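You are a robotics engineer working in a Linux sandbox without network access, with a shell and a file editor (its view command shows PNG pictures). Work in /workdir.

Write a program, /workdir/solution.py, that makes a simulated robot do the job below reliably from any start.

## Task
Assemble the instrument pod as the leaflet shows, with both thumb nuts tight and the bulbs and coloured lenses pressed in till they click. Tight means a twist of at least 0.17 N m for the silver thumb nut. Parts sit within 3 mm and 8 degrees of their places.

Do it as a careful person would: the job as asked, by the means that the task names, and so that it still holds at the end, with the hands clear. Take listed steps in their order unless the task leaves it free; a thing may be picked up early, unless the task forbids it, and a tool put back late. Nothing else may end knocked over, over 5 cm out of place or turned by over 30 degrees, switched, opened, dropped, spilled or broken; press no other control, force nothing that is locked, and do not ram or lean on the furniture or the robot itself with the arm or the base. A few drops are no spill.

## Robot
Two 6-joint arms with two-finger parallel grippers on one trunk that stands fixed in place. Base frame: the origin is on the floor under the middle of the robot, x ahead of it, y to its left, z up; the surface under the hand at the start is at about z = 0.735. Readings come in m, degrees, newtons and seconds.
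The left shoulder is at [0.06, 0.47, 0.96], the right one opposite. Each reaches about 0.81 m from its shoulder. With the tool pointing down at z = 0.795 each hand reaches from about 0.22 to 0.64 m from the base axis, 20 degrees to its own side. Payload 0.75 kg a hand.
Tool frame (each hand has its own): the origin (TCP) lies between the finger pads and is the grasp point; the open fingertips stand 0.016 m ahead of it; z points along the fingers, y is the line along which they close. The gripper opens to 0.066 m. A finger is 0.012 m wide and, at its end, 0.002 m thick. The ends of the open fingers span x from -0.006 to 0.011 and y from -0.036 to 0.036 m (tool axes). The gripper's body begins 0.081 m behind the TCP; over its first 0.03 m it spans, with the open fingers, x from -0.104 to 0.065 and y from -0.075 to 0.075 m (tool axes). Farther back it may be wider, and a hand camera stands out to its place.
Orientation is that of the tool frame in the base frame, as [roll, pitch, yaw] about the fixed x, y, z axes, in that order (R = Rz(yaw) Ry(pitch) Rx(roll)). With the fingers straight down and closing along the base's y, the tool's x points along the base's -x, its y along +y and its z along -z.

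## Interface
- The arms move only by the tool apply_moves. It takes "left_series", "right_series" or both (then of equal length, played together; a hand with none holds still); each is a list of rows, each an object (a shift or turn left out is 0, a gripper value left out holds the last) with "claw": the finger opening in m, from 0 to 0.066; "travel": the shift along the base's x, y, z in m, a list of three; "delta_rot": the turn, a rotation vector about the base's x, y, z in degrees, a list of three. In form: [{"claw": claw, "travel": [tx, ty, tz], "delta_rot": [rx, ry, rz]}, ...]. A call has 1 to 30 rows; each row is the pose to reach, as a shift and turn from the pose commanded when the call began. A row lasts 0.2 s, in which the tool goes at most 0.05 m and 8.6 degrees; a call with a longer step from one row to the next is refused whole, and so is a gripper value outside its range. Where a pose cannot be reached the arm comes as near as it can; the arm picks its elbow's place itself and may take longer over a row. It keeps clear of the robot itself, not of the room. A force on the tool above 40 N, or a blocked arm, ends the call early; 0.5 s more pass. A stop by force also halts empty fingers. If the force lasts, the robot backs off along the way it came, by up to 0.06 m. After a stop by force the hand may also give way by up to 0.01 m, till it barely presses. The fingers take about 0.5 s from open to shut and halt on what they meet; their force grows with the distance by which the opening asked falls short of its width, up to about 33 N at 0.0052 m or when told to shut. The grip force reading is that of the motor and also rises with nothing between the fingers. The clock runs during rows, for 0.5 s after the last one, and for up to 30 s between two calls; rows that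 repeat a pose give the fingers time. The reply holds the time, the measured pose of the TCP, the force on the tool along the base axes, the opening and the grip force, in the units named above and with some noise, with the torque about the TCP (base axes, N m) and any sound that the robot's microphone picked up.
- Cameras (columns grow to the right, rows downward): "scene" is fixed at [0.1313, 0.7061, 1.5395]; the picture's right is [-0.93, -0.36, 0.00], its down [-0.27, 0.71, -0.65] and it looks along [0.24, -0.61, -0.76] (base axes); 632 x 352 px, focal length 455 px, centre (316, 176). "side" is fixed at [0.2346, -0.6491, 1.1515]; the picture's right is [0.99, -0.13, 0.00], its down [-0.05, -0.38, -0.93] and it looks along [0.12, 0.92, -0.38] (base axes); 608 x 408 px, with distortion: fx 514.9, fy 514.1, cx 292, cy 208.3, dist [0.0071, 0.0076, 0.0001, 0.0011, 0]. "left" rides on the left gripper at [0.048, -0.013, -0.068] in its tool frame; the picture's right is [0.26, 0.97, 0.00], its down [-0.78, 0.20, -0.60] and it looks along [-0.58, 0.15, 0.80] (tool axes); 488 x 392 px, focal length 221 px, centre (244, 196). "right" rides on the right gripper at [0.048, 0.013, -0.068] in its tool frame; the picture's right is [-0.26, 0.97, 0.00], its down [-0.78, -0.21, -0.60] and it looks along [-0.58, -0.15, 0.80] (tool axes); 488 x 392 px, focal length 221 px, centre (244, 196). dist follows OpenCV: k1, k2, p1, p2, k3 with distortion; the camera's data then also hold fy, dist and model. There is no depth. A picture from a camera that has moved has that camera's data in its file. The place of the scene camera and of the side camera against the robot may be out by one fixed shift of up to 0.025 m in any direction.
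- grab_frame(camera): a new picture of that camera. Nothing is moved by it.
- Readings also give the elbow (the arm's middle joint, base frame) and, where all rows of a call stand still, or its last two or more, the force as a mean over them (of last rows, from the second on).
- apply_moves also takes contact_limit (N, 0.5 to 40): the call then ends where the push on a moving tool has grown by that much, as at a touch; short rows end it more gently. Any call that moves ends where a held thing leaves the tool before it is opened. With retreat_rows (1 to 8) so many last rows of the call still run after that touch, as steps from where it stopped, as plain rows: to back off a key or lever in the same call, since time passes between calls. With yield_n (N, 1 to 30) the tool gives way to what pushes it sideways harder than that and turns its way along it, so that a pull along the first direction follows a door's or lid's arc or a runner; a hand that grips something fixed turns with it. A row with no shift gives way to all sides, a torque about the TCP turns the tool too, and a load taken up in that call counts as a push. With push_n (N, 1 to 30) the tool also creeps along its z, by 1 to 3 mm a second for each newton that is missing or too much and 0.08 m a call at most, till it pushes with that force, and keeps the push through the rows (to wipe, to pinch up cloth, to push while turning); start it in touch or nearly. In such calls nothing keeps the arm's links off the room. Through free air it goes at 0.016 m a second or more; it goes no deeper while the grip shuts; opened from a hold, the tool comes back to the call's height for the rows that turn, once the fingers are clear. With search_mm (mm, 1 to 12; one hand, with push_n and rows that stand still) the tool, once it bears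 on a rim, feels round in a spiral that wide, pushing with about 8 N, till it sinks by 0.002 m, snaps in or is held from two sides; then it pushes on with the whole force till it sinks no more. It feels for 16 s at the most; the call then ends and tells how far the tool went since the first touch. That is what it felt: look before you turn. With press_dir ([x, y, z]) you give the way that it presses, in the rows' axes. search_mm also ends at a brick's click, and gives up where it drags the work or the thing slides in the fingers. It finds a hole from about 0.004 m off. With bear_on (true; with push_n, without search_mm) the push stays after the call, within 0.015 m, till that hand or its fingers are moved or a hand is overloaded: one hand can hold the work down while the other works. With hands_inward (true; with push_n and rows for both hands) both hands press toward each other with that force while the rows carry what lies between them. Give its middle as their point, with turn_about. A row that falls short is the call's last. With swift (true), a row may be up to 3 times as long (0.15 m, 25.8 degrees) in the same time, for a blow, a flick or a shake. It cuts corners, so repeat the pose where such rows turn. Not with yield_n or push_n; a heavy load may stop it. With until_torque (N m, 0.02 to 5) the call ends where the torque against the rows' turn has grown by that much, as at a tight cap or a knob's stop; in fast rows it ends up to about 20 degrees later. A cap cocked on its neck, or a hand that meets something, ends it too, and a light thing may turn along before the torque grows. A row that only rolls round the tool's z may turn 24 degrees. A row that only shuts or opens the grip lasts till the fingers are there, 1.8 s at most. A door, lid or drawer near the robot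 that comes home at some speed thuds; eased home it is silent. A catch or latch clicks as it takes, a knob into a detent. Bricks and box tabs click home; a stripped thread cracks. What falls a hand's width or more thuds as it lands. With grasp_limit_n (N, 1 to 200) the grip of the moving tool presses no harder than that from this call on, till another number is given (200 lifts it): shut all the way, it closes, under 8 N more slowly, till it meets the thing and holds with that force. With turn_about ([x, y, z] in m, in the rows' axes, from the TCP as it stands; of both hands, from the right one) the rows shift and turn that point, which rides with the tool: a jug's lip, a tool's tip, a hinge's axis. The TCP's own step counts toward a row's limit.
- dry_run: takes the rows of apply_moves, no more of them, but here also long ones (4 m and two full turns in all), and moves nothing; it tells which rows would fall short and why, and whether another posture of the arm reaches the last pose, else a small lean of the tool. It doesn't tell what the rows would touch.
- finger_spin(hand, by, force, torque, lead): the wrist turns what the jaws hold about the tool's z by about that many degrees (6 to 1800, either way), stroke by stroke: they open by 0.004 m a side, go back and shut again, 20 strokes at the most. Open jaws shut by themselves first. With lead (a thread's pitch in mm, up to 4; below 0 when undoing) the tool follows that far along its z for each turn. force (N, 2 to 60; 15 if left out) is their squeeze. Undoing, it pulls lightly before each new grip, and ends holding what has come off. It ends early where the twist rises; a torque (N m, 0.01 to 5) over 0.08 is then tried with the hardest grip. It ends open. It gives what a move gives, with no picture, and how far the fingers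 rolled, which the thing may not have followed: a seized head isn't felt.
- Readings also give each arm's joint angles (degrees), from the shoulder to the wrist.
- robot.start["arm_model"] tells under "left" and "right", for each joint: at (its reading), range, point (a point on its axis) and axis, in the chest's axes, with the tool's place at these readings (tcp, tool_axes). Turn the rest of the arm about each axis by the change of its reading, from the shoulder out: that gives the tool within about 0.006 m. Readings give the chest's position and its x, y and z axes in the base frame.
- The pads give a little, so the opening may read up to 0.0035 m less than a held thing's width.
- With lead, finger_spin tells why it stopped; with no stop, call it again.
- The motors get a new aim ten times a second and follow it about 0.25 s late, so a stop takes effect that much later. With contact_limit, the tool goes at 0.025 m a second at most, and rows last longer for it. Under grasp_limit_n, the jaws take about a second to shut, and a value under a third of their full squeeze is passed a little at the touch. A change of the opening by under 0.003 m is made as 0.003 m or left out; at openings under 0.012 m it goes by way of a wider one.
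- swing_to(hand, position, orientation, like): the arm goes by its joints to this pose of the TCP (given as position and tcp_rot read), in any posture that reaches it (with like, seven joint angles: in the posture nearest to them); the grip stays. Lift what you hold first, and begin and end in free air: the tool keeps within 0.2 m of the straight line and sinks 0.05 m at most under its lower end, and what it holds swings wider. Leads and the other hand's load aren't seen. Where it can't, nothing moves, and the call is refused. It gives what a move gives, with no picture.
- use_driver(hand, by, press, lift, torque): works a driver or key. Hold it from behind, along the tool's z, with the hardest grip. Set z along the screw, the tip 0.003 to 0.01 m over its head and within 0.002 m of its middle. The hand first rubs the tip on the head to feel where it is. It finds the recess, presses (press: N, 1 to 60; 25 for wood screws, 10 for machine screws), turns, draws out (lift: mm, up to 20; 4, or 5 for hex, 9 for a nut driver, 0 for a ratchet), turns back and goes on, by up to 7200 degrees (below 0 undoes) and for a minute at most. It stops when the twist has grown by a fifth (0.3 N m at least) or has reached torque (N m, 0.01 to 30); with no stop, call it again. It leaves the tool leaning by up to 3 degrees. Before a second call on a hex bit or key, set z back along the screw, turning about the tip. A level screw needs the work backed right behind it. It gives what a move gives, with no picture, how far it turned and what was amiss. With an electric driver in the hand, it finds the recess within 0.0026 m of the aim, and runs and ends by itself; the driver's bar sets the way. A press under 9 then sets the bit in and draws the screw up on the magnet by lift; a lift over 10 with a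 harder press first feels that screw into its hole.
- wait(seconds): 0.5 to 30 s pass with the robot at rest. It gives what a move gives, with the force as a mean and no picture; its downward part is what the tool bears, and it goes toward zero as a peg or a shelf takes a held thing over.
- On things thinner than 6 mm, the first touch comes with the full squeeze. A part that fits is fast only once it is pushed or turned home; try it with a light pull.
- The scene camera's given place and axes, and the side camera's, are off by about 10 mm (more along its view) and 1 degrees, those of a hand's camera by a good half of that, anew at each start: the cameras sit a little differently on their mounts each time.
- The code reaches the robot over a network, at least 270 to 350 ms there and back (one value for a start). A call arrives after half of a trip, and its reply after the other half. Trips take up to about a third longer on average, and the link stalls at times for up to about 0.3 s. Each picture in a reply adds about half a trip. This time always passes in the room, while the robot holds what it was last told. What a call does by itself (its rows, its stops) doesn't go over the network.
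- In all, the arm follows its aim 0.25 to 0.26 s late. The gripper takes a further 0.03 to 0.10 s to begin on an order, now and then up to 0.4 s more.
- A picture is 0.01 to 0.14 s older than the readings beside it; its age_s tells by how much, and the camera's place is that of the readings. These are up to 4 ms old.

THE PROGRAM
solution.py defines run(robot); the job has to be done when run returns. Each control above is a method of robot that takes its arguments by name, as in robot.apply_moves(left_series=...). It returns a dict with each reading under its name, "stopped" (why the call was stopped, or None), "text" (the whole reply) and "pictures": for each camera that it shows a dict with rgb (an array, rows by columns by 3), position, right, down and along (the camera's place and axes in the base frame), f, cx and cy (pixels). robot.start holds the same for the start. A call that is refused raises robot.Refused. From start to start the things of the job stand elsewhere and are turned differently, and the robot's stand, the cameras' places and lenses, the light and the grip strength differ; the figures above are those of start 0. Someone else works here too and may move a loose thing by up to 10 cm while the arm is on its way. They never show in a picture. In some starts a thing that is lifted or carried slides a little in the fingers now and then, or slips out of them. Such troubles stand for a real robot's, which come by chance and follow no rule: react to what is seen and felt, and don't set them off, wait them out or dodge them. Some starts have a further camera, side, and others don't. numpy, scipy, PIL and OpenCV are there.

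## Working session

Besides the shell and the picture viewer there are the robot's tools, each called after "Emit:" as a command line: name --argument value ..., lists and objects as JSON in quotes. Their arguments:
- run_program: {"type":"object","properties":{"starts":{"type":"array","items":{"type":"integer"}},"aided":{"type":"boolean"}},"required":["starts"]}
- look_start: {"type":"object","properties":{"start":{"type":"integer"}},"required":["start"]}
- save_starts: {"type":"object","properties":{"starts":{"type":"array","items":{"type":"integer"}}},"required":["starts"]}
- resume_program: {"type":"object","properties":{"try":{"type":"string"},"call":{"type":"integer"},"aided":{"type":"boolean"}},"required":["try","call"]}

Start 0 reads:
t: 0.0
left_position: [0.3298, 0.2582, 1.0846]
left_tcp_rot: [179.3, -0.8, 179.9]
left_ft_force: [-0.9, -0.2, 0.6]
left_ft_torque: [-0.03, 0.03, 0.0]
left_gripper_width: 0.0659
left_grip_force: 0.0
left_joint angles: [38.2, -2.3, 0.0, 88.0, 0.0, 95.4, 38.0]
left_elbow: [0.097, 0.4408, 1.2619]
right_position: [0.3342, -0.1129, 1.0259]
right_tcp_rot: [-179.0, -0.8, -179.7]
right_ft_force: [-0.2, 0.3, 0.3]
right_ft_torque: [0.0, 0.02, 0.01]
right_gripper_width: 0.0659
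right_grip_force: 0.1
right_joint angles: [52.5, 19.2, 0.0, 70.5, 0.1, 91.6, 52.1]
right_elbow: [0.154, -0.3469, 1.2241]
chest position: [-0.0, -0.0001, 0.9601]
chest axes: [[1.0, 0.0, 0.0], [0.0, 1.0, 0.0], [0.0, 0.0, 1.0]]
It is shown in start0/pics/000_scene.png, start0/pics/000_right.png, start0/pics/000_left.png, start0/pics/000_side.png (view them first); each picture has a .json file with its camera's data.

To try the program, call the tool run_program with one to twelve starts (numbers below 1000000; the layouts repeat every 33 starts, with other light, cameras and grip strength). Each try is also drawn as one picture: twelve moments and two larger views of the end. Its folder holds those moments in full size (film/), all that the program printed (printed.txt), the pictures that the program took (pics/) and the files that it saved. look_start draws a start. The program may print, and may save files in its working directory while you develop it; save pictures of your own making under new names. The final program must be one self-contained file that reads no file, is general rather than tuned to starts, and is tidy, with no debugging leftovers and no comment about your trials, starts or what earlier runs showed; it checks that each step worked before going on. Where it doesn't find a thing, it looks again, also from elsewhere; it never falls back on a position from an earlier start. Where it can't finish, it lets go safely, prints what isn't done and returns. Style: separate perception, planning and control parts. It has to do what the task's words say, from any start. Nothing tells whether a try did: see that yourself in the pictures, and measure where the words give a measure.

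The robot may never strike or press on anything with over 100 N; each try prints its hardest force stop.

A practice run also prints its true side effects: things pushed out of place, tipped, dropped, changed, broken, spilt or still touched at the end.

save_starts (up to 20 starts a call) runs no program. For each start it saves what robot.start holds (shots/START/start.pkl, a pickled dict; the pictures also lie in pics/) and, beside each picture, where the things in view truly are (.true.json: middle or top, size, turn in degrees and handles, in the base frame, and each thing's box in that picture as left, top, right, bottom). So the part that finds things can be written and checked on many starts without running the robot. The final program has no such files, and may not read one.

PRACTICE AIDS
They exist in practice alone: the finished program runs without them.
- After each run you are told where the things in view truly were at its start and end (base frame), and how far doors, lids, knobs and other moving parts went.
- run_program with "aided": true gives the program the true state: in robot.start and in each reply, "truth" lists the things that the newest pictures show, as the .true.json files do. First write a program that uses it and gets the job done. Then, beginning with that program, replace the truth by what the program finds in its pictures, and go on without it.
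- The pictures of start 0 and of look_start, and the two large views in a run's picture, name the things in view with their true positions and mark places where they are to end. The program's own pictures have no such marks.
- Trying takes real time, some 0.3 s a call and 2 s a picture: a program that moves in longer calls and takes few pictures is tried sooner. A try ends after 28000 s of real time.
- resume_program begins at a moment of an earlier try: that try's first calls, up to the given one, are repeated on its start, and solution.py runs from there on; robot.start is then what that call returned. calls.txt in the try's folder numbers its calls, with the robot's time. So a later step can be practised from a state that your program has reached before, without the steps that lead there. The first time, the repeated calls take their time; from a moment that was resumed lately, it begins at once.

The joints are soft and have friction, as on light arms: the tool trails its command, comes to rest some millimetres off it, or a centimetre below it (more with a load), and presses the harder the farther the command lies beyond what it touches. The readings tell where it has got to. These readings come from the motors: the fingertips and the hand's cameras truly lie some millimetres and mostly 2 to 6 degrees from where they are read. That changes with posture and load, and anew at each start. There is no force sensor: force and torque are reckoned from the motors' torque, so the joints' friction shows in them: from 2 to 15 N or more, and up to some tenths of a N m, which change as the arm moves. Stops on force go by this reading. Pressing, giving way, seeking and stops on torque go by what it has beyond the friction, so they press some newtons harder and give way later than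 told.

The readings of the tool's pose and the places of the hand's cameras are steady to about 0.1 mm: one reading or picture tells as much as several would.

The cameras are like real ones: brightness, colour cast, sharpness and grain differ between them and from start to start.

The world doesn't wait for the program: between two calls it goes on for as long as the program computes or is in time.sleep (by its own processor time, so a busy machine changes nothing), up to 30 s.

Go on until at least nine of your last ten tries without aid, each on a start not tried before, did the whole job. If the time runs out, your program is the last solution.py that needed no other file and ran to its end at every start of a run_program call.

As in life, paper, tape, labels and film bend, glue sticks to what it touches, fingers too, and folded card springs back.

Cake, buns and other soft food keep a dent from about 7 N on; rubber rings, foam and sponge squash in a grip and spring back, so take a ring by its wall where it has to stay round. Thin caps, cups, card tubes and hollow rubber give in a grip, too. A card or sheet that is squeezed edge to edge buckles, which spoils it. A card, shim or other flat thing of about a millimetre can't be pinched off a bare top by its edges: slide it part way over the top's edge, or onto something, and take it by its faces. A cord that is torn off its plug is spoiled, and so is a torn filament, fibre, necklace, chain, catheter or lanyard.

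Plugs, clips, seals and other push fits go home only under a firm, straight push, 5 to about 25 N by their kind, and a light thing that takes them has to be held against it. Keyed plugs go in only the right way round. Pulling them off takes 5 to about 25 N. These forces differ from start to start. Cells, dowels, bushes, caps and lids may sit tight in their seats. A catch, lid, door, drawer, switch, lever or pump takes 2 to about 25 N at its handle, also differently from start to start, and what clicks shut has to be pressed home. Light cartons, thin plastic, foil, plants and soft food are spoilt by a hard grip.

```bash
cd /workdir; ls -laR . | head -60; nproc; free -g; python3 -c "import sys, numpy, scipy, cv2, PIL; print(sys.version, numpy.__version__, scipy.__version__, cv2.__version__, PIL.__version__)"
```

```text
.:
total 16
drwxr-xr-x  4 agent agent 4096 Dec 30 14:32 .
drwxr-xr-x 22 root  root  4096 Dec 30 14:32 ..
drwxr-xr-x  2 agent agent 4096 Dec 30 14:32 pics
drwxr-xr-x  3 agent agent 4096 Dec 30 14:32 start0

./pics:
total 8
drwxr-xr-x 2 agent agent 4096 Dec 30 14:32 .
drwxr-xr-x 4 agent agent 4096 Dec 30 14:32 ..

./start0:
total 12
drwxr-xr-x 3 agent agent 4096 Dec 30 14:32 .
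drwxr-xr-x 4 agent agent 4096 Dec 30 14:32 ..
drwxr-xr-x 2 agent agent 4096 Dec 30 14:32 pics

./start0/pics:
total 1312
drwxr-xr-x 2 agent agent   4096 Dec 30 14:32 .
drwxr-xr-x 3 agent agent   4096 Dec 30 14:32 ..
-rw-r--r-- 1 agent agent    195 Jan  1  1970 000_left.json
-rw-r--r-- 1 agent agent 271525 Jan  1  1970 000_left.png
-rw-r--r-- 1 agent agent    200 Jan  1  1970 000_right.json
-rw-r--r-- 1 agent agent 246406 Jan  1  1970 000_right.png
-rw-r--r-- 1 agent agent    196 Jan  1  1970 000_scene.json
-rw-r--r-- 1 agent agent 388930 Jan  1  1970 000_scene.png
-rw-r--r-- 1 agent agent    275 Jan  1  1970 000_side.json
-rw-r--r-- 1 agent agent 403228 Jan  1  1970 000_side.png
2
               total        used        free      shared  buff/cache   available
Mem:               3           0           3           0           0           3
Swap:              0           0           0
3.13.15 (main, Aug  5 2026, 12:25:43) [GCC 15.3.0] 2.3.5 1.16.1 4.12.0 12.3.0
```

View /workdir/start0/pics/000_scene.png

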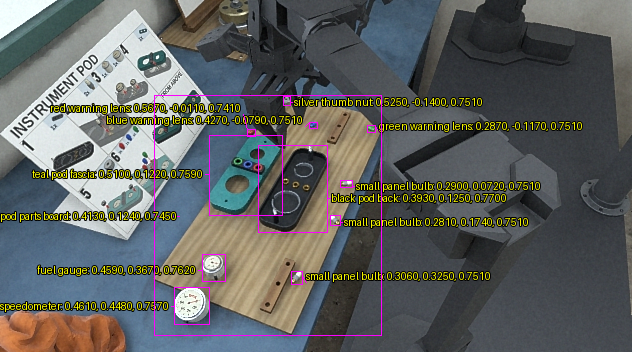

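View /workdir/start0/pics/000_right.png

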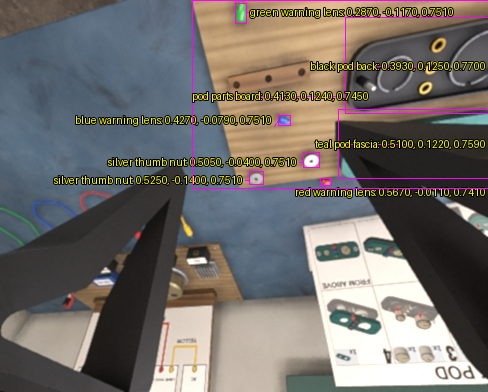

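View /workdir/start0/pics/000_left.png

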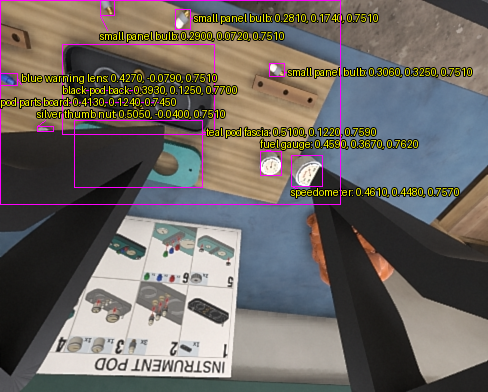

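View /workdir/start0/pics/000_side.png

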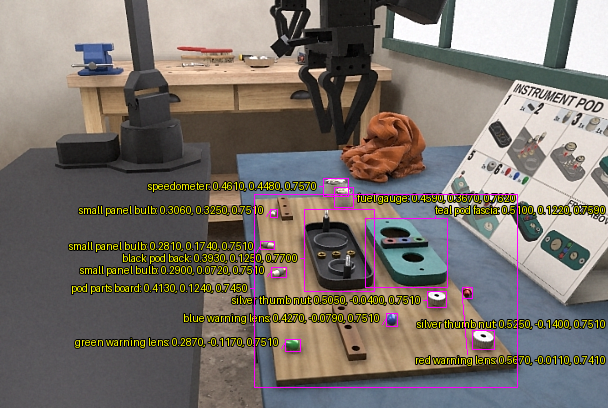

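Emit:
save_starts --starts '[0,1,2,3,4,5,6,7,8,9,10,11,12,13,14,15,16,17,18,19]'

```text
shots/0: start.pkl, pics/000_scene.true.json, pics/000_right.true.json, pics/000_left.true.json, pics/000_side.true.json
shots/1: start.pkl, pics/000_scene.true.json, pics/000_right.true.json, pics/000_left.true.json, pics/000_side.true.json
shots/2: start.pkl, pics/000_scene.true.json, pics/000_right.true.json, pics/000_left.true.json, pics/000_side.true.json
shots/3: start.pkl, pics/000_scene.true.json, pics/000_right.true.json, pics/000_left.true.json, pics/000_side.true.json
shots/4: start.pkl, pics/000_scene.true.json, pics/000_right.true.json, pics/000_left.true.json, pics/000_side.true.json
shots/5: start.pkl, pics/000_scene.true.json, pics/000_right.true.json, pics/000_left.true.json, pics/000_side.true.json
shots/6: start.pkl, pics/000_scene.true.json, pics/000_right.true.json, pics/000_left.true.json, pics/000_side.true.json
shots/7: start.pkl, pics/000_scene.true.json, pics/000_right.true.json, pics/000_left.true.json, pics/000_side.true.json
shots/8: start.pkl, pics/000_scene.true.json, pics/000_right.true.json, pics/000_left.true.json, pics/000_side.true.json
shots/9: start.pkl, pics/000_scene.true.json, pics/000_right.true.json, pics/000_left.true.json, pics/000_side.true.json
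shots/10: start.pkl, pics/000_scene.true.json, pics/000_right.true.json, pics/000_left.true.json, pics/000_side.true.json
shots/11: start.pkl, pics/000_scene.true.json, pics/000_right.true.json, pics/000_left.true.json, pics/000_side.true.json
shots/12: start.pkl, pics/000_scene.true.json, pics/000_right.true.json, pics/000_left.true.json, pics/000_side.true.json
shots/13: start.pkl, pics/000_scene.true.json, pics/000_right.true.json, pics/000_left.true.json, pics/000_side.true.json
shots/14: start.pkl, pics/000_scene.true.json, pics/000_right.true.json, pics/000_left.true.json, pics/000_side.true.json
shots/15: start.pkl, pics/000_scene.true.json, pics/000_right.true.json, pics/000_left.true.json, pics/000_side.true.json
shots/16: start.pkl, pics/000_scene.true.json, pics/000_right.true.json, pics/000_left.true.json, pics/000_side.true.json
shots/17: start.pkl, pics/000_scene.true.json, pics/000_right.true.json, pics/000_left.true.json, pics/000_side.true.json
shots/18: start.pkl, pics/000_scene.true.json, pics/000_right.true.json, pics/000_left.true.json, pics/000_side.true.json
shots/19: start.pkl, pics/000_scene.true.json, pics/000_right.true.json, pics/000_left.true.json, pics/000_side.true.json
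```

```bash
cd /workdir; cat start0/pics/*.json; ls -R shots | head -40; pip list 2>/dev/null; which gcc g++ cc clang
```

```text
{"position": [0.2822, 0.2454, 1.152], "right": [-0.255, 0.9668, 0.0152], "down": [0.7842, 0.1976, 0.5883], "along": [0.5657, 0.162, -0.8085], "f": 221.3, "cx": 244.0, "cy": 196.0, "age_s": 0.024}{"position": [0.2879, -0.0991, 1.0947], "right": [0.2493, 0.9682, -0.0205], "down": [0.7848, -0.1896, 0.5901], "along": [0.5675, -0.1632, -0.8071], "f": 221.3, "cx": 244.0, "cy": 196.0, "age_s": 0.03}{"position": [0.1313, 0.7061, 1.5395], "right": [-0.9324, -0.3613, 0.0], "down": [-0.2735, 0.7059, -0.6534], "along": [0.2361, -0.6093, -0.757], "f": 455.1, "cx": 316.0, "cy": 176.0, "age_s": 0.1}{"position": [0.2346, -0.6491, 1.1515], "right": [0.9918, -0.1279, 0.0], "down": [-0.0485, -0.376, -0.9254], "along": [0.1184, 0.9178, -0.3791], "f": 514.9, "cx": 292.0, "cy": 208.3, "fy": 514.1, "dist": [0.0071, 0.0076, 0.0001, 0.0011, 0], "model": "radial", "age_s": 0.098}shots:
0
1
10
11
12
13
14
15
16
17
18
19
2
3
4
5
6
7
8
9

shots/0:
pics
start.pkl

shots/0/pics:
000_left.json
000_left.png
000_left.true.json
000_right.json
000_right.png
000_right.true.json
000_scene.json
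000_scene.png
000_scene.true.json
000_side.json
000_side.png
000_side.true.json
which: no gcc in (/usr/local/sbin:/usr/local/bin:/usr/sbin:/usr/bin:/sbin:/bin)
which: no g++ in (/usr/local/sbin:/usr/local/bin:/usr/sbin:/usr/bin:/sbin:/bin)
which: no cc in (/usr/local/sbin:/usr/local/bin:/usr/sbin:/usr/bin:/sbin:/bin)
which: no clang in (/usr/local/sbin:/usr/local/bin:/usr/sbin:/usr/bin:/sbin:/bin)
```

```bash
cd /workdir; cat shots/0/pics/000_scene.true.json; echo; python3 -c "
import pickle, pprint
d=pickle.load(open('shots/0/start.pkl','rb'))
for k,v in d.items():
    if k=='pictures':
        for c,p in v.items():
            print(c,{a:(b if a!='rgb' else b.shape) for a,b in p.items()})
    else: print(k, ':', v)
"
```

```text
{"time_s": 0.0, "things": [{"name": "black pod back", "centre": [0.393, 0.125, 0.77], "size": [0.224, 0.086, 0.05], "yaw": -91.0, "tilt": 0, "foot_top_z": [0.745, 0.795], "box": [258, 145, 327, 232]}, {"name": "speedometer", "centre": [0.461, 0.448, 0.757], "size": [0.056, 0.06, 0.035], "yaw": -1.0, "tilt": 13, "foot_top_z": [0.734, 0.781], "box": [174, 287, 209, 324]}, {"name": "fuel gauge", "centre": [0.459, 0.367, 0.762], "size": [0.039, 0.042, 0.035], "yaw": 37.0, "tilt": 0, "foot_top_z": [0.745, 0.78], "box": [202, 254, 225, 281]}, {"name": "teal pod fascia", "centre": [0.51, 0.122, 0.759], "size": [0.224, 0.086, 0.029], "yaw": -91.0, "tilt": 0, "foot_top_z": [0.745, 0.774], "box": [209, 135, 282, 215]}, {"name": "small panel bulb", "centre": [0.281, 0.174, 0.751], "size": [0.012, 0.012, 0.027], "yaw": -34.0, "tilt": 90, "foot_top_z": [0.745, 0.757], "box": [330, 215, 340, 225]}, {"name": "small panel bulb", "centre": [0.306, 0.325, 0.751], "size": [0.012, 0.012, 0.027], "yaw": -104.0, "tilt": 90, "foot_top_z": [0.745, 0.757], "box": [291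, 271, 302, 284]}, {"name": "small panel bulb", "centre": [0.29, 0.072, 0.751], "size": [0.012, 0.012, 0.027], "yaw": -144.0, "tilt": 90, "foot_top_z": [0.745, 0.757], "box": [340, 180, 352, 187]}, {"name": "silver thumb nut", "centre": [0.505, -0.04, 0.751], "size": [0.025, 0.025, 0.013], "yaw": 147.0, "tilt": 0, "foot_top_z": [0.745, 0.758]}, {"name": "silver thumb nut", "centre": [0.525, -0.14, 0.751], "size": [0.025, 0.025, 0.013], "yaw": 96.0, "tilt": 0, "foot_top_z": [0.745, 0.758], "box": [283, 96, 290, 105]}, {"name": "green warning lens", "centre": [0.287, -0.117, 0.751], "size": [0.013, 0.013, 0.018], "yaw": 159.0, "tilt": 90, "foot_top_z": [0.745, 0.758], "box": [367, 125, 375, 132]}, {"name": "blue warning lens", "centre": [0.427, -0.079, 0.751], "size": [0.013, 0.013, 0.018], "yaw": 65.0, "tilt": 90, "foot_top_z": [0.745, 0.758], "box": [309, 122, 317, 128]}, {"name": "red warning lens", "centre": [0.567, -0.011, 0.741], "size": [0.013, 0.013, 0.018], "yaw": -28.0, "tilt": 90, "foot_top_z": [0.733, 0.75], "box": [247, 129, 255, 136]}, {"name": "pod parts board", "centre": [0.413, 0.124, 0.745], "size": [0.6, 0.29, 0.02], "yaw": -91.0, "tilt": 0, "foot_top_z": [0.735, 0.755], "box": [154, 95, 381, 335]}]}
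stopped : None
text : t: 0.0
left_position: [0.3298, 0.2582, 1.0846]
left_tcp_rot: [179.3, -0.8, 179.9]
left_ft_force: [-0.9, -0.2, 0.6]
left_ft_torque: [-0.03, 0.03, 0.0]
left_gripper_width: 0.0659
left_grip_force: 0.0
left_joint angles: [38.2, -2.3, 0.0, 88.0, 0.0, 95.4, 38.0]
left_elbow: [0.097, 0.4408, 1.2619]
right_position: [0.3342, -0.1129, 1.0259]
right_tcp_rot: [-179.0, -0.8, -179.7]
right_ft_force: [-0.2, 0.3, 0.3]
right_ft_torque: [0.0, 0.02, 0.01]
right_gripper_width: 0.0659
right_grip_force: 0.1
right_joint angles: [52.5, 19.2, 0.0, 70.5, 0.1, 91.6, 52.1]
right_elbow: [0.154, -0.3469, 1.2241]
chest position: [-0.0, -0.0001, 0.9601]
chest axes: [[1.0, 0.0, 0.0], [0.0, 1.0, 0.0], [0.0, 0.0, 1.0]]
t : 0.0
left_position : [0.3298, 0.2582, 1.0846]
left_tcp_rot : [179.3, -0.8, 179.9]
left_ft_force : [-0.9, -0.2, 0.6]
left_ft_torque : [-0.03, 0.03, 0.0]
left_gripper_width : 0.0659
left_grip_force : 0.0
left_joint angles : [38.2, -2.3, 0.0, 88.0, 0.0, 95.4, 38.0]
left_elbow : [0.097, 0.4408, 1.2619]
right_position : [0.3342, -0.1129, 1.0259]
right_tcp_rot : [-179.0, -0.8, -179.7]
right_ft_force : [-0.2, 0.3, 0.3]
right_ft_torque : [0.0, 0.02, 0.01]
right_gripper_width : 0.0659
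right_grip_force : 0.1
right_joint angles : [52.5, 19.2, 0.0, 70.5, 0.1, 91.6, 52.1]
right_elbow : [0.154, -0.3469, 1.2241]
chest position : [-0.0, -0.0001, 0.9601]
chest axes : [[1.0, 0.0, 0.0], [0.0, 1.0, 0.0], [0.0, 0.0, 1.0]]
scene {'position': array([0.1313, 0.7061, 1.5395]), 'right': array([-0.9324, -0.3613,  0.    ]), 'down': array([-0.2735,  0.7059, -0.6534]), 'along': array([ 0.2361, -0.6093, -0.757 ]), 'f': 455.1, 'cx': 316.0, 'cy': 176.0, 'age_s': 0.1, 'rgb': (352, 632, 3)}
right {'position': array([ 0.2879, -0.0991,  1.0947]), 'right': array([ 0.2493,  0.9682, -0.0205]), 'down': array([ 0.7848, -0.1896,  0.5901]), 'along': array([ 0.5675, -0.1632, -0.8071]), 'f': 221.3, 'cx': 244.0, 'cy': 196.0, 'age_s': 0.03, 'rgb': (392, 488, 3)}
left {'position': array([0.2822, 0.2454, 1.152 ]), 'right': array([-0.255 ,  0.9668,  0.0152]), 'down': array([0.7842, 0.1976, 0.5883]), 'along': array([ 0.5657,  0.162 , -0.8085]), 'f': 221.3, 'cx': 244.0, 'cy': 196.0, 'age_s': 0.024, 'rgb': (392, 488, 3)}
side {'position': array([ 0.2346, -0.6491,  1.1515]), 'right': array([ 0.9918, -0.1279,  0.    ]), 'down': array([-0.0485, -0.376 , -0.9254]), 'along': array([ 0.1184,  0.9178, -0.3791]), 'f': 514.9, 'cx': 292.0, 'cy': 208.3, 'fy': 514.1, 'dist': array([0.0071, 0.0076, 0.0001, 0.0011, 0.    ]), 'model': 'radial', 'age_s': 0.098, 'rgb': (408, 608, 3)}
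arm_model : {'left': {'at': [38.18, -2.26, 0.0, 88.01, -0.03, 95.39, 38.01], 'range': [[-175.0, 175.0], [-104.0, 70.0], [0.0, 0.0], [2.0, 178.0], [-175.0, 175.0], [-105.0, 126.0], [-175.0, 175.0]], 'point': [[0.06, 0.47, -0.048], [0.06, 0.47, 0.0], [0.06, 0.47, 0.0], [0.0975, 0.4405, 0.3021], [0.2543, 0.3173, 0.317], [0.3326, 0.2556, 0.3244], [0.3311, 0.2569, 0.2197]], 'axis': [[0.0, 0.0, -1.0], [0.6181, 0.7861, 0.0], [0.0, 0.0, 0.0], [0.6181, 0.7861, 0.0], [-0.7839, 0.6164, -0.0742], [0.6181, 0.7861, 0.0005], [0.0152, -0.0126, 0.9998]], 'slides': [False, False, False, False, False, False, False], 'tcp': [0.3297, 0.2581, 0.1247], 'tool_axes': [[-0.9999, 0.002, 0.0144], [0.0022, 0.9999, 0.0126], [-0.0144, 0.0126, -0.9998]]}, 'right': {'at': [52.47, 19.16, 0.0, 70.49, 0.05, 91.63, 52.11], 'range': [[-175.0, 175.0], [-104.0, 70.0], [0.0, 0.0], [2.0, 178.0], [-175.0, 175.0], [-105.0, 126.0], [-175.0, 175.0]], 'point': [[0.06, -0.47, -0.0481], [0.06, -0.47, 0.0], [0.06, -0.47, 0.0], [0.1542, -0.3473, 0.2638], [0.2761, -0.1887, 0.2651], [0.337, -0.1094, 0.2657], [0.3355, -0.1112, 0.1609]], 'axis': [[0.0, 0.0, 1.0], [-0.7931, 0.6091, 0.0], [0.0, 0.0, 0.0], [-0.7931, 0.6091, 0.0], [0.6091, 0.7931, 0.0061], [-0.7931, 0.6091, 0.0009], [-0.0143, -0.0172, -0.9997]], 'slides': [False, False, False, False, False, False, False], 'tcp': [0.3342, -0.1128, 0.066], 'tool_axes': [[-0.9999, -0.0055, 0.0136], [-0.0057, 0.9998, -0.0171], [-0.0136, -0.0172, -0.9998]]}}
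```

```bash
cd /workdir; mkdir -p v; python3 -c "
from PIL import Image
for c in ['scene','side','left','right']:
    im=Image.open(f'shots/0/pics/000_{c}.png'); im.resize((im.width*3,im.height*3),Image.LANCZOS).save(f'v/s0_{c}.png')
"
```

```text
(no output)
```

View /workdir/v/s0_scene.png

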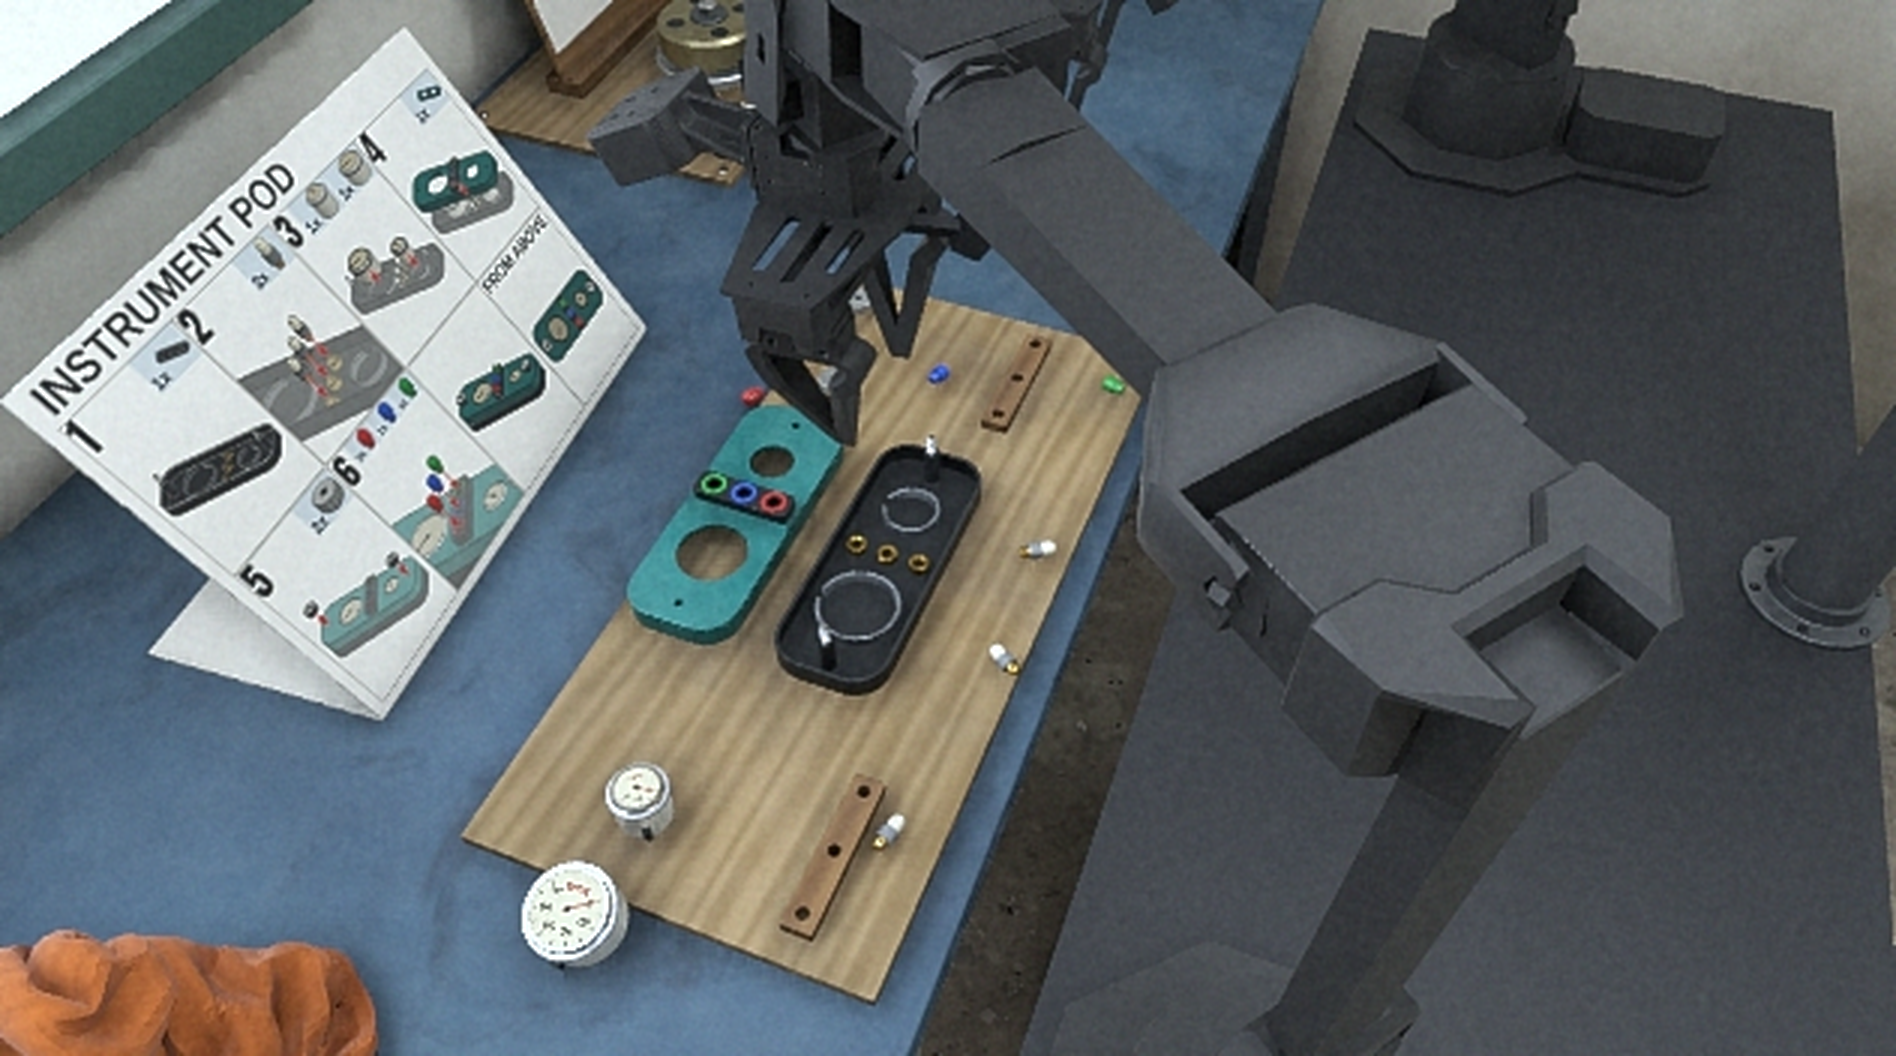

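View /workdir/v/s0_side.png

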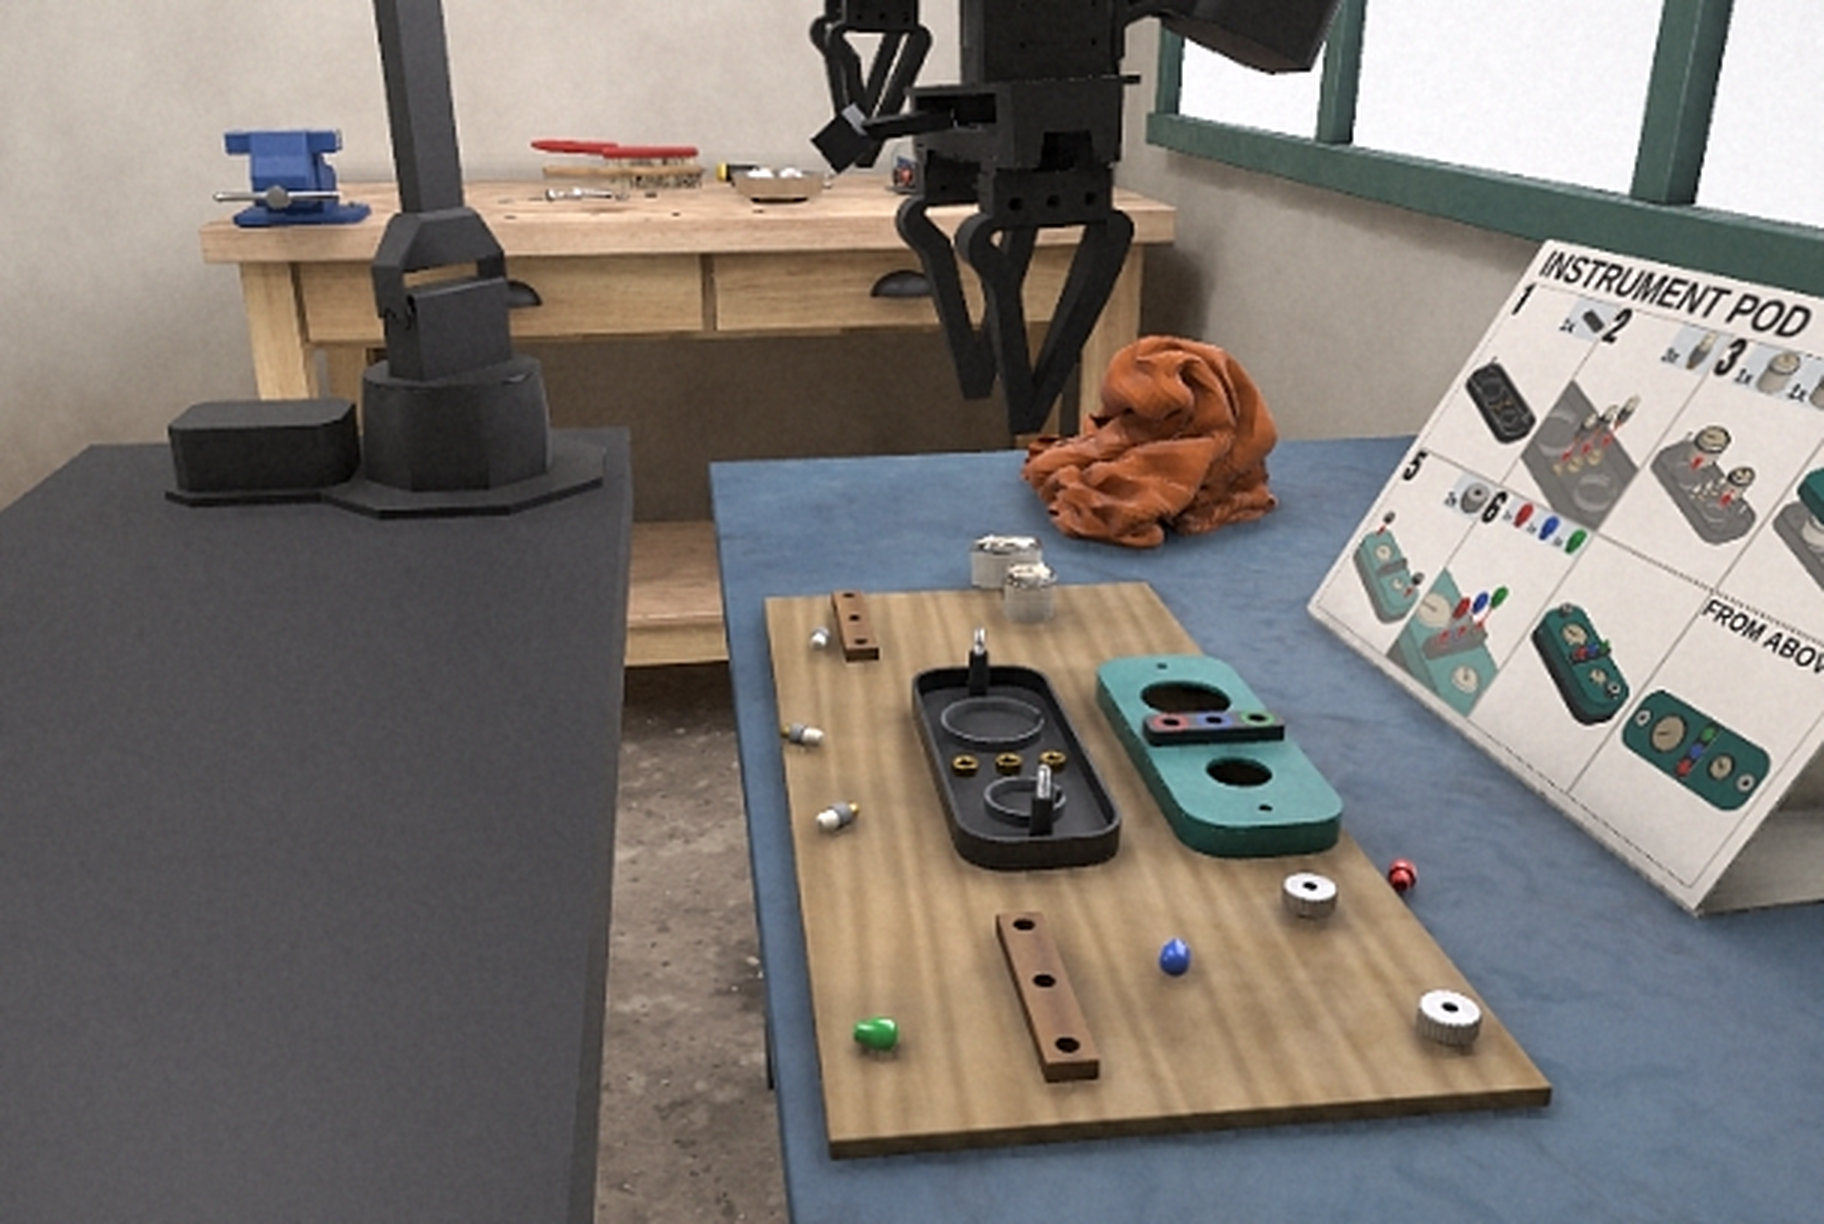

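View /workdir/v/s0_left.png

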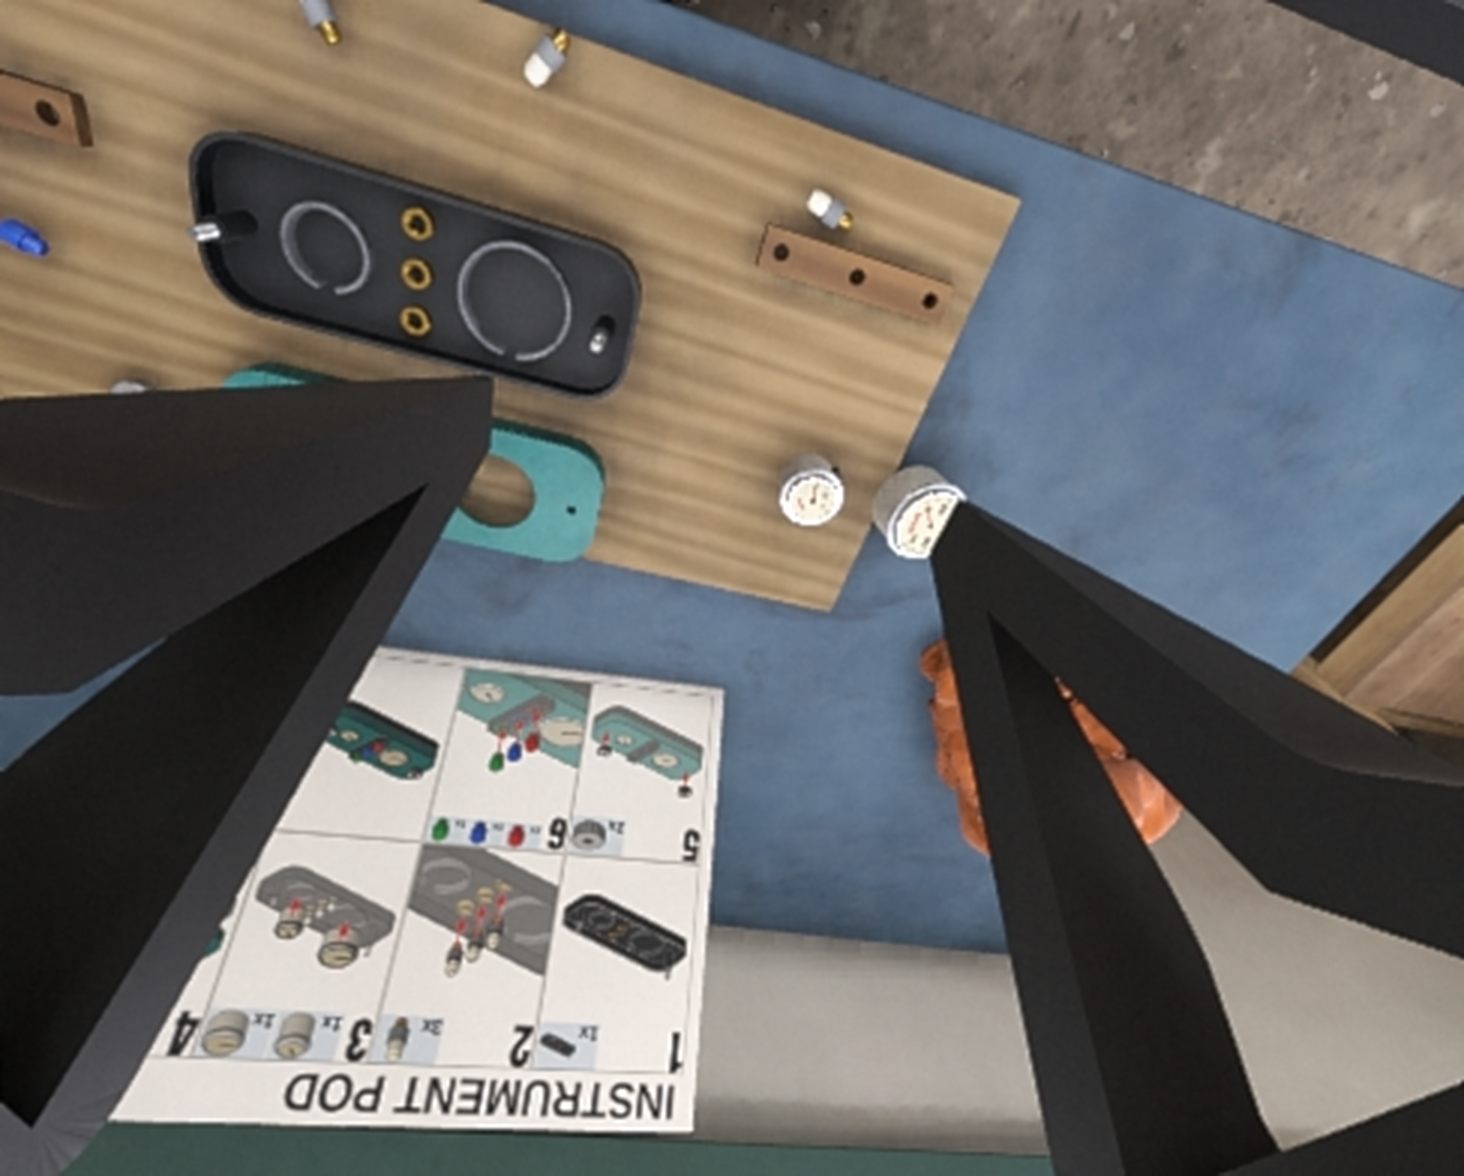

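Emit:
save_starts --starts '[20,21,22,23,24,25,26,27,28,29,30,31,32,33,34,35,36,37,38,39]'

```text
shots/20: start.pkl, pics/000_scene.true.json, pics/000_right.true.json, pics/000_left.true.json, pics/000_side.true.json
shots/21: start.pkl, pics/000_scene.true.json, pics/000_right.true.json, pics/000_left.true.json, pics/000_side.true.json
shots/22: start.pkl, pics/000_scene.true.json, pics/000_right.true.json, pics/000_left.true.json, pics/000_side.true.json
shots/23: start.pkl, pics/000_scene.true.json, pics/000_right.true.json, pics/000_left.true.json, pics/000_side.true.json
shots/24: start.pkl, pics/000_scene.true.json, pics/000_right.true.json, pics/000_left.true.json, pics/000_side.true.json
shots/25: start.pkl, pics/000_scene.true.json, pics/000_right.true.json, pics/000_left.true.json, pics/000_side.true.json
shots/26: start.pkl, pics/000_scene.true.json, pics/000_right.true.json, pics/000_left.true.json, pics/000_side.true.json
shots/27: start.pkl, pics/000_scene.true.json, pics/000_right.true.json, pics/000_left.true.json, pics/000_side.true.json
shots/28: start.pkl, pics/000_scene.true.json, pics/000_right.true.json, pics/000_left.true.json, pics/000_side.true.json
shots/29: start.pkl, pics/000_scene.true.json, pics/000_right.true.json, pics/000_left.true.json, pics/000_side.true.json
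shots/30: start.pkl, pics/000_scene.true.json, pics/000_right.true.json, pics/000_left.true.json, pics/000_side.true.json
shots/31: start.pkl, pics/000_scene.true.json, pics/000_right.true.json, pics/000_left.true.json, pics/000_side.true.json
shots/32: start.pkl, pics/000_scene.true.json, pics/000_right.true.json, pics/000_left.true.json, pics/000_side.true.json
shots/33: start.pkl, pics/000_scene.true.json, pics/000_right.true.json, pics/000_left.true.json, pics/000_side.true.json
shots/34: start.pkl, pics/000_scene.true.json, pics/000_right.true.json, pics/000_left.true.json, pics/000_side.true.json
shots/35: start.pkl, pics/000_scene.true.json, pics/000_right.true.json, pics/000_left.true.json, pics/000_side.true.json
shots/36: start.pkl, pics/000_scene.true.json, pics/000_right.true.json, pics/000_left.true.json, pics/000_side.true.json
shots/37: start.pkl, pics/000_scene.true.json, pics/000_right.true.json, pics/000_left.true.json, pics/000_side.true.json
shots/38: start.pkl, pics/000_scene.true.json, pics/000_right.true.json, pics/000_left.true.json, pics/000_side.true.json
shots/39: start.pkl, pics/000_scene.true.json, pics/000_right.true.json, pics/000_left.true.json, pics/000_side.true.json
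```

```bash
cd /workdir; cat > truth.py <<'E'
import json,glob,pickle
def things(s):
    out={}
    for c in ['scene','side','left','right']:
        try: t=json.load(open(f'/workdir/shots/{s}/pics/000_{c}.true.json'))['things']
        except FileNotFoundError: continue
        for o in t: out[(o['name'],tuple(o['centre']))]=o
    return list(out.values())
def start(s): return pickle.load(open(f'/workdir/shots/{s}/start.pkl','rb'))
E
python3 -c "
from truth import *
for s in range(20):
    d=start(s)
    print('==',s,list(d['pictures']),d['left_position'],d['right_position'])
    print(' | '.join('%s %s y%d t%d'%(o['name'].replace('warning ','').replace('small panel ','').replace('silver thumb ','').replace('pod ',''),','.join(str(int(round(x*1000))) for x in o['centre']),o['yaw'],o['tilt']) for o in things(s)))
"
```

```text
== 0 ['scene', 'right', 'left', 'side'] [0.3298, 0.2582, 1.0846] [0.3342, -0.1129, 1.0259]
black back 393,125,770 y-91 t0 | speedometer 461,448,757 y-1 t13 | fuel gauge 459,367,762 y37 t0 | teal fascia 510,122,759 y-91 t0 | bulb 281,174,751 y-34 t90 | bulb 306,325,751 y-104 t90 | bulb 290,72,751 y-144 t90 | nut 505,-40,751 y147 t0 | nut 525,-140,751 y96 t0 | green lens 287,-117,751 y159 t90 | blue lens 427,-79,751 y65 t90 | red lens 567,-11,741 y-28 t90 | parts board 413,124,745 y-91 t0
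== 1 ['scene', 'right', 'left', 'side'] [0.3452, 0.0763, 1.0138] [0.401, -0.226, 1.0102]Traceback (most recent call last):
  File "<string>", line 6, in <module>
    print(' | '.join('%s %s y%d t%d'%(o['name'].replace('warning ','').replace('small panel ','').replace('silver thumb ','').replace('pod ',''),','.join(str(int(round(x*1000))) for x in o['centre']),o['yaw'],o['tilt']) for o in things(s)))
          ~~~~~~~~~~^^^^^^^^^^^^^^^^^^^^^^^^^^^^^^^^^^^^^^^^^^^^^^^^^^^^^^^^^^^^^^^^^^^^^^^^^^^^^^^^^^^^^^^^^^^^^^^^^^^^^^^^^^^^^^^^^^^^^^^^^^^^^^^^^^^^^^^^^^^^^^^^^^^^^^^^^^^^^^^^^^^^^^^^^^^^^^^^^^^^^^^^^^^^^^^^^^^^^^^^^^^^^^^^^^^^^^^^^^^
  File "<string>", line 6, in <genexpr>
    print(' | '.join('%s %s y%d t%d'%(o['name'].replace('warning ','').replace('small panel ','').replace('silver thumb ','').replace('pod ',''),','.join(str(int(round(x*1000))) for x in o['centre']),o['yaw'],o['tilt']) for o in things(s)))
                                                                                                                                                                                                        ~^^^^^^^
KeyError: 'yaw'
```

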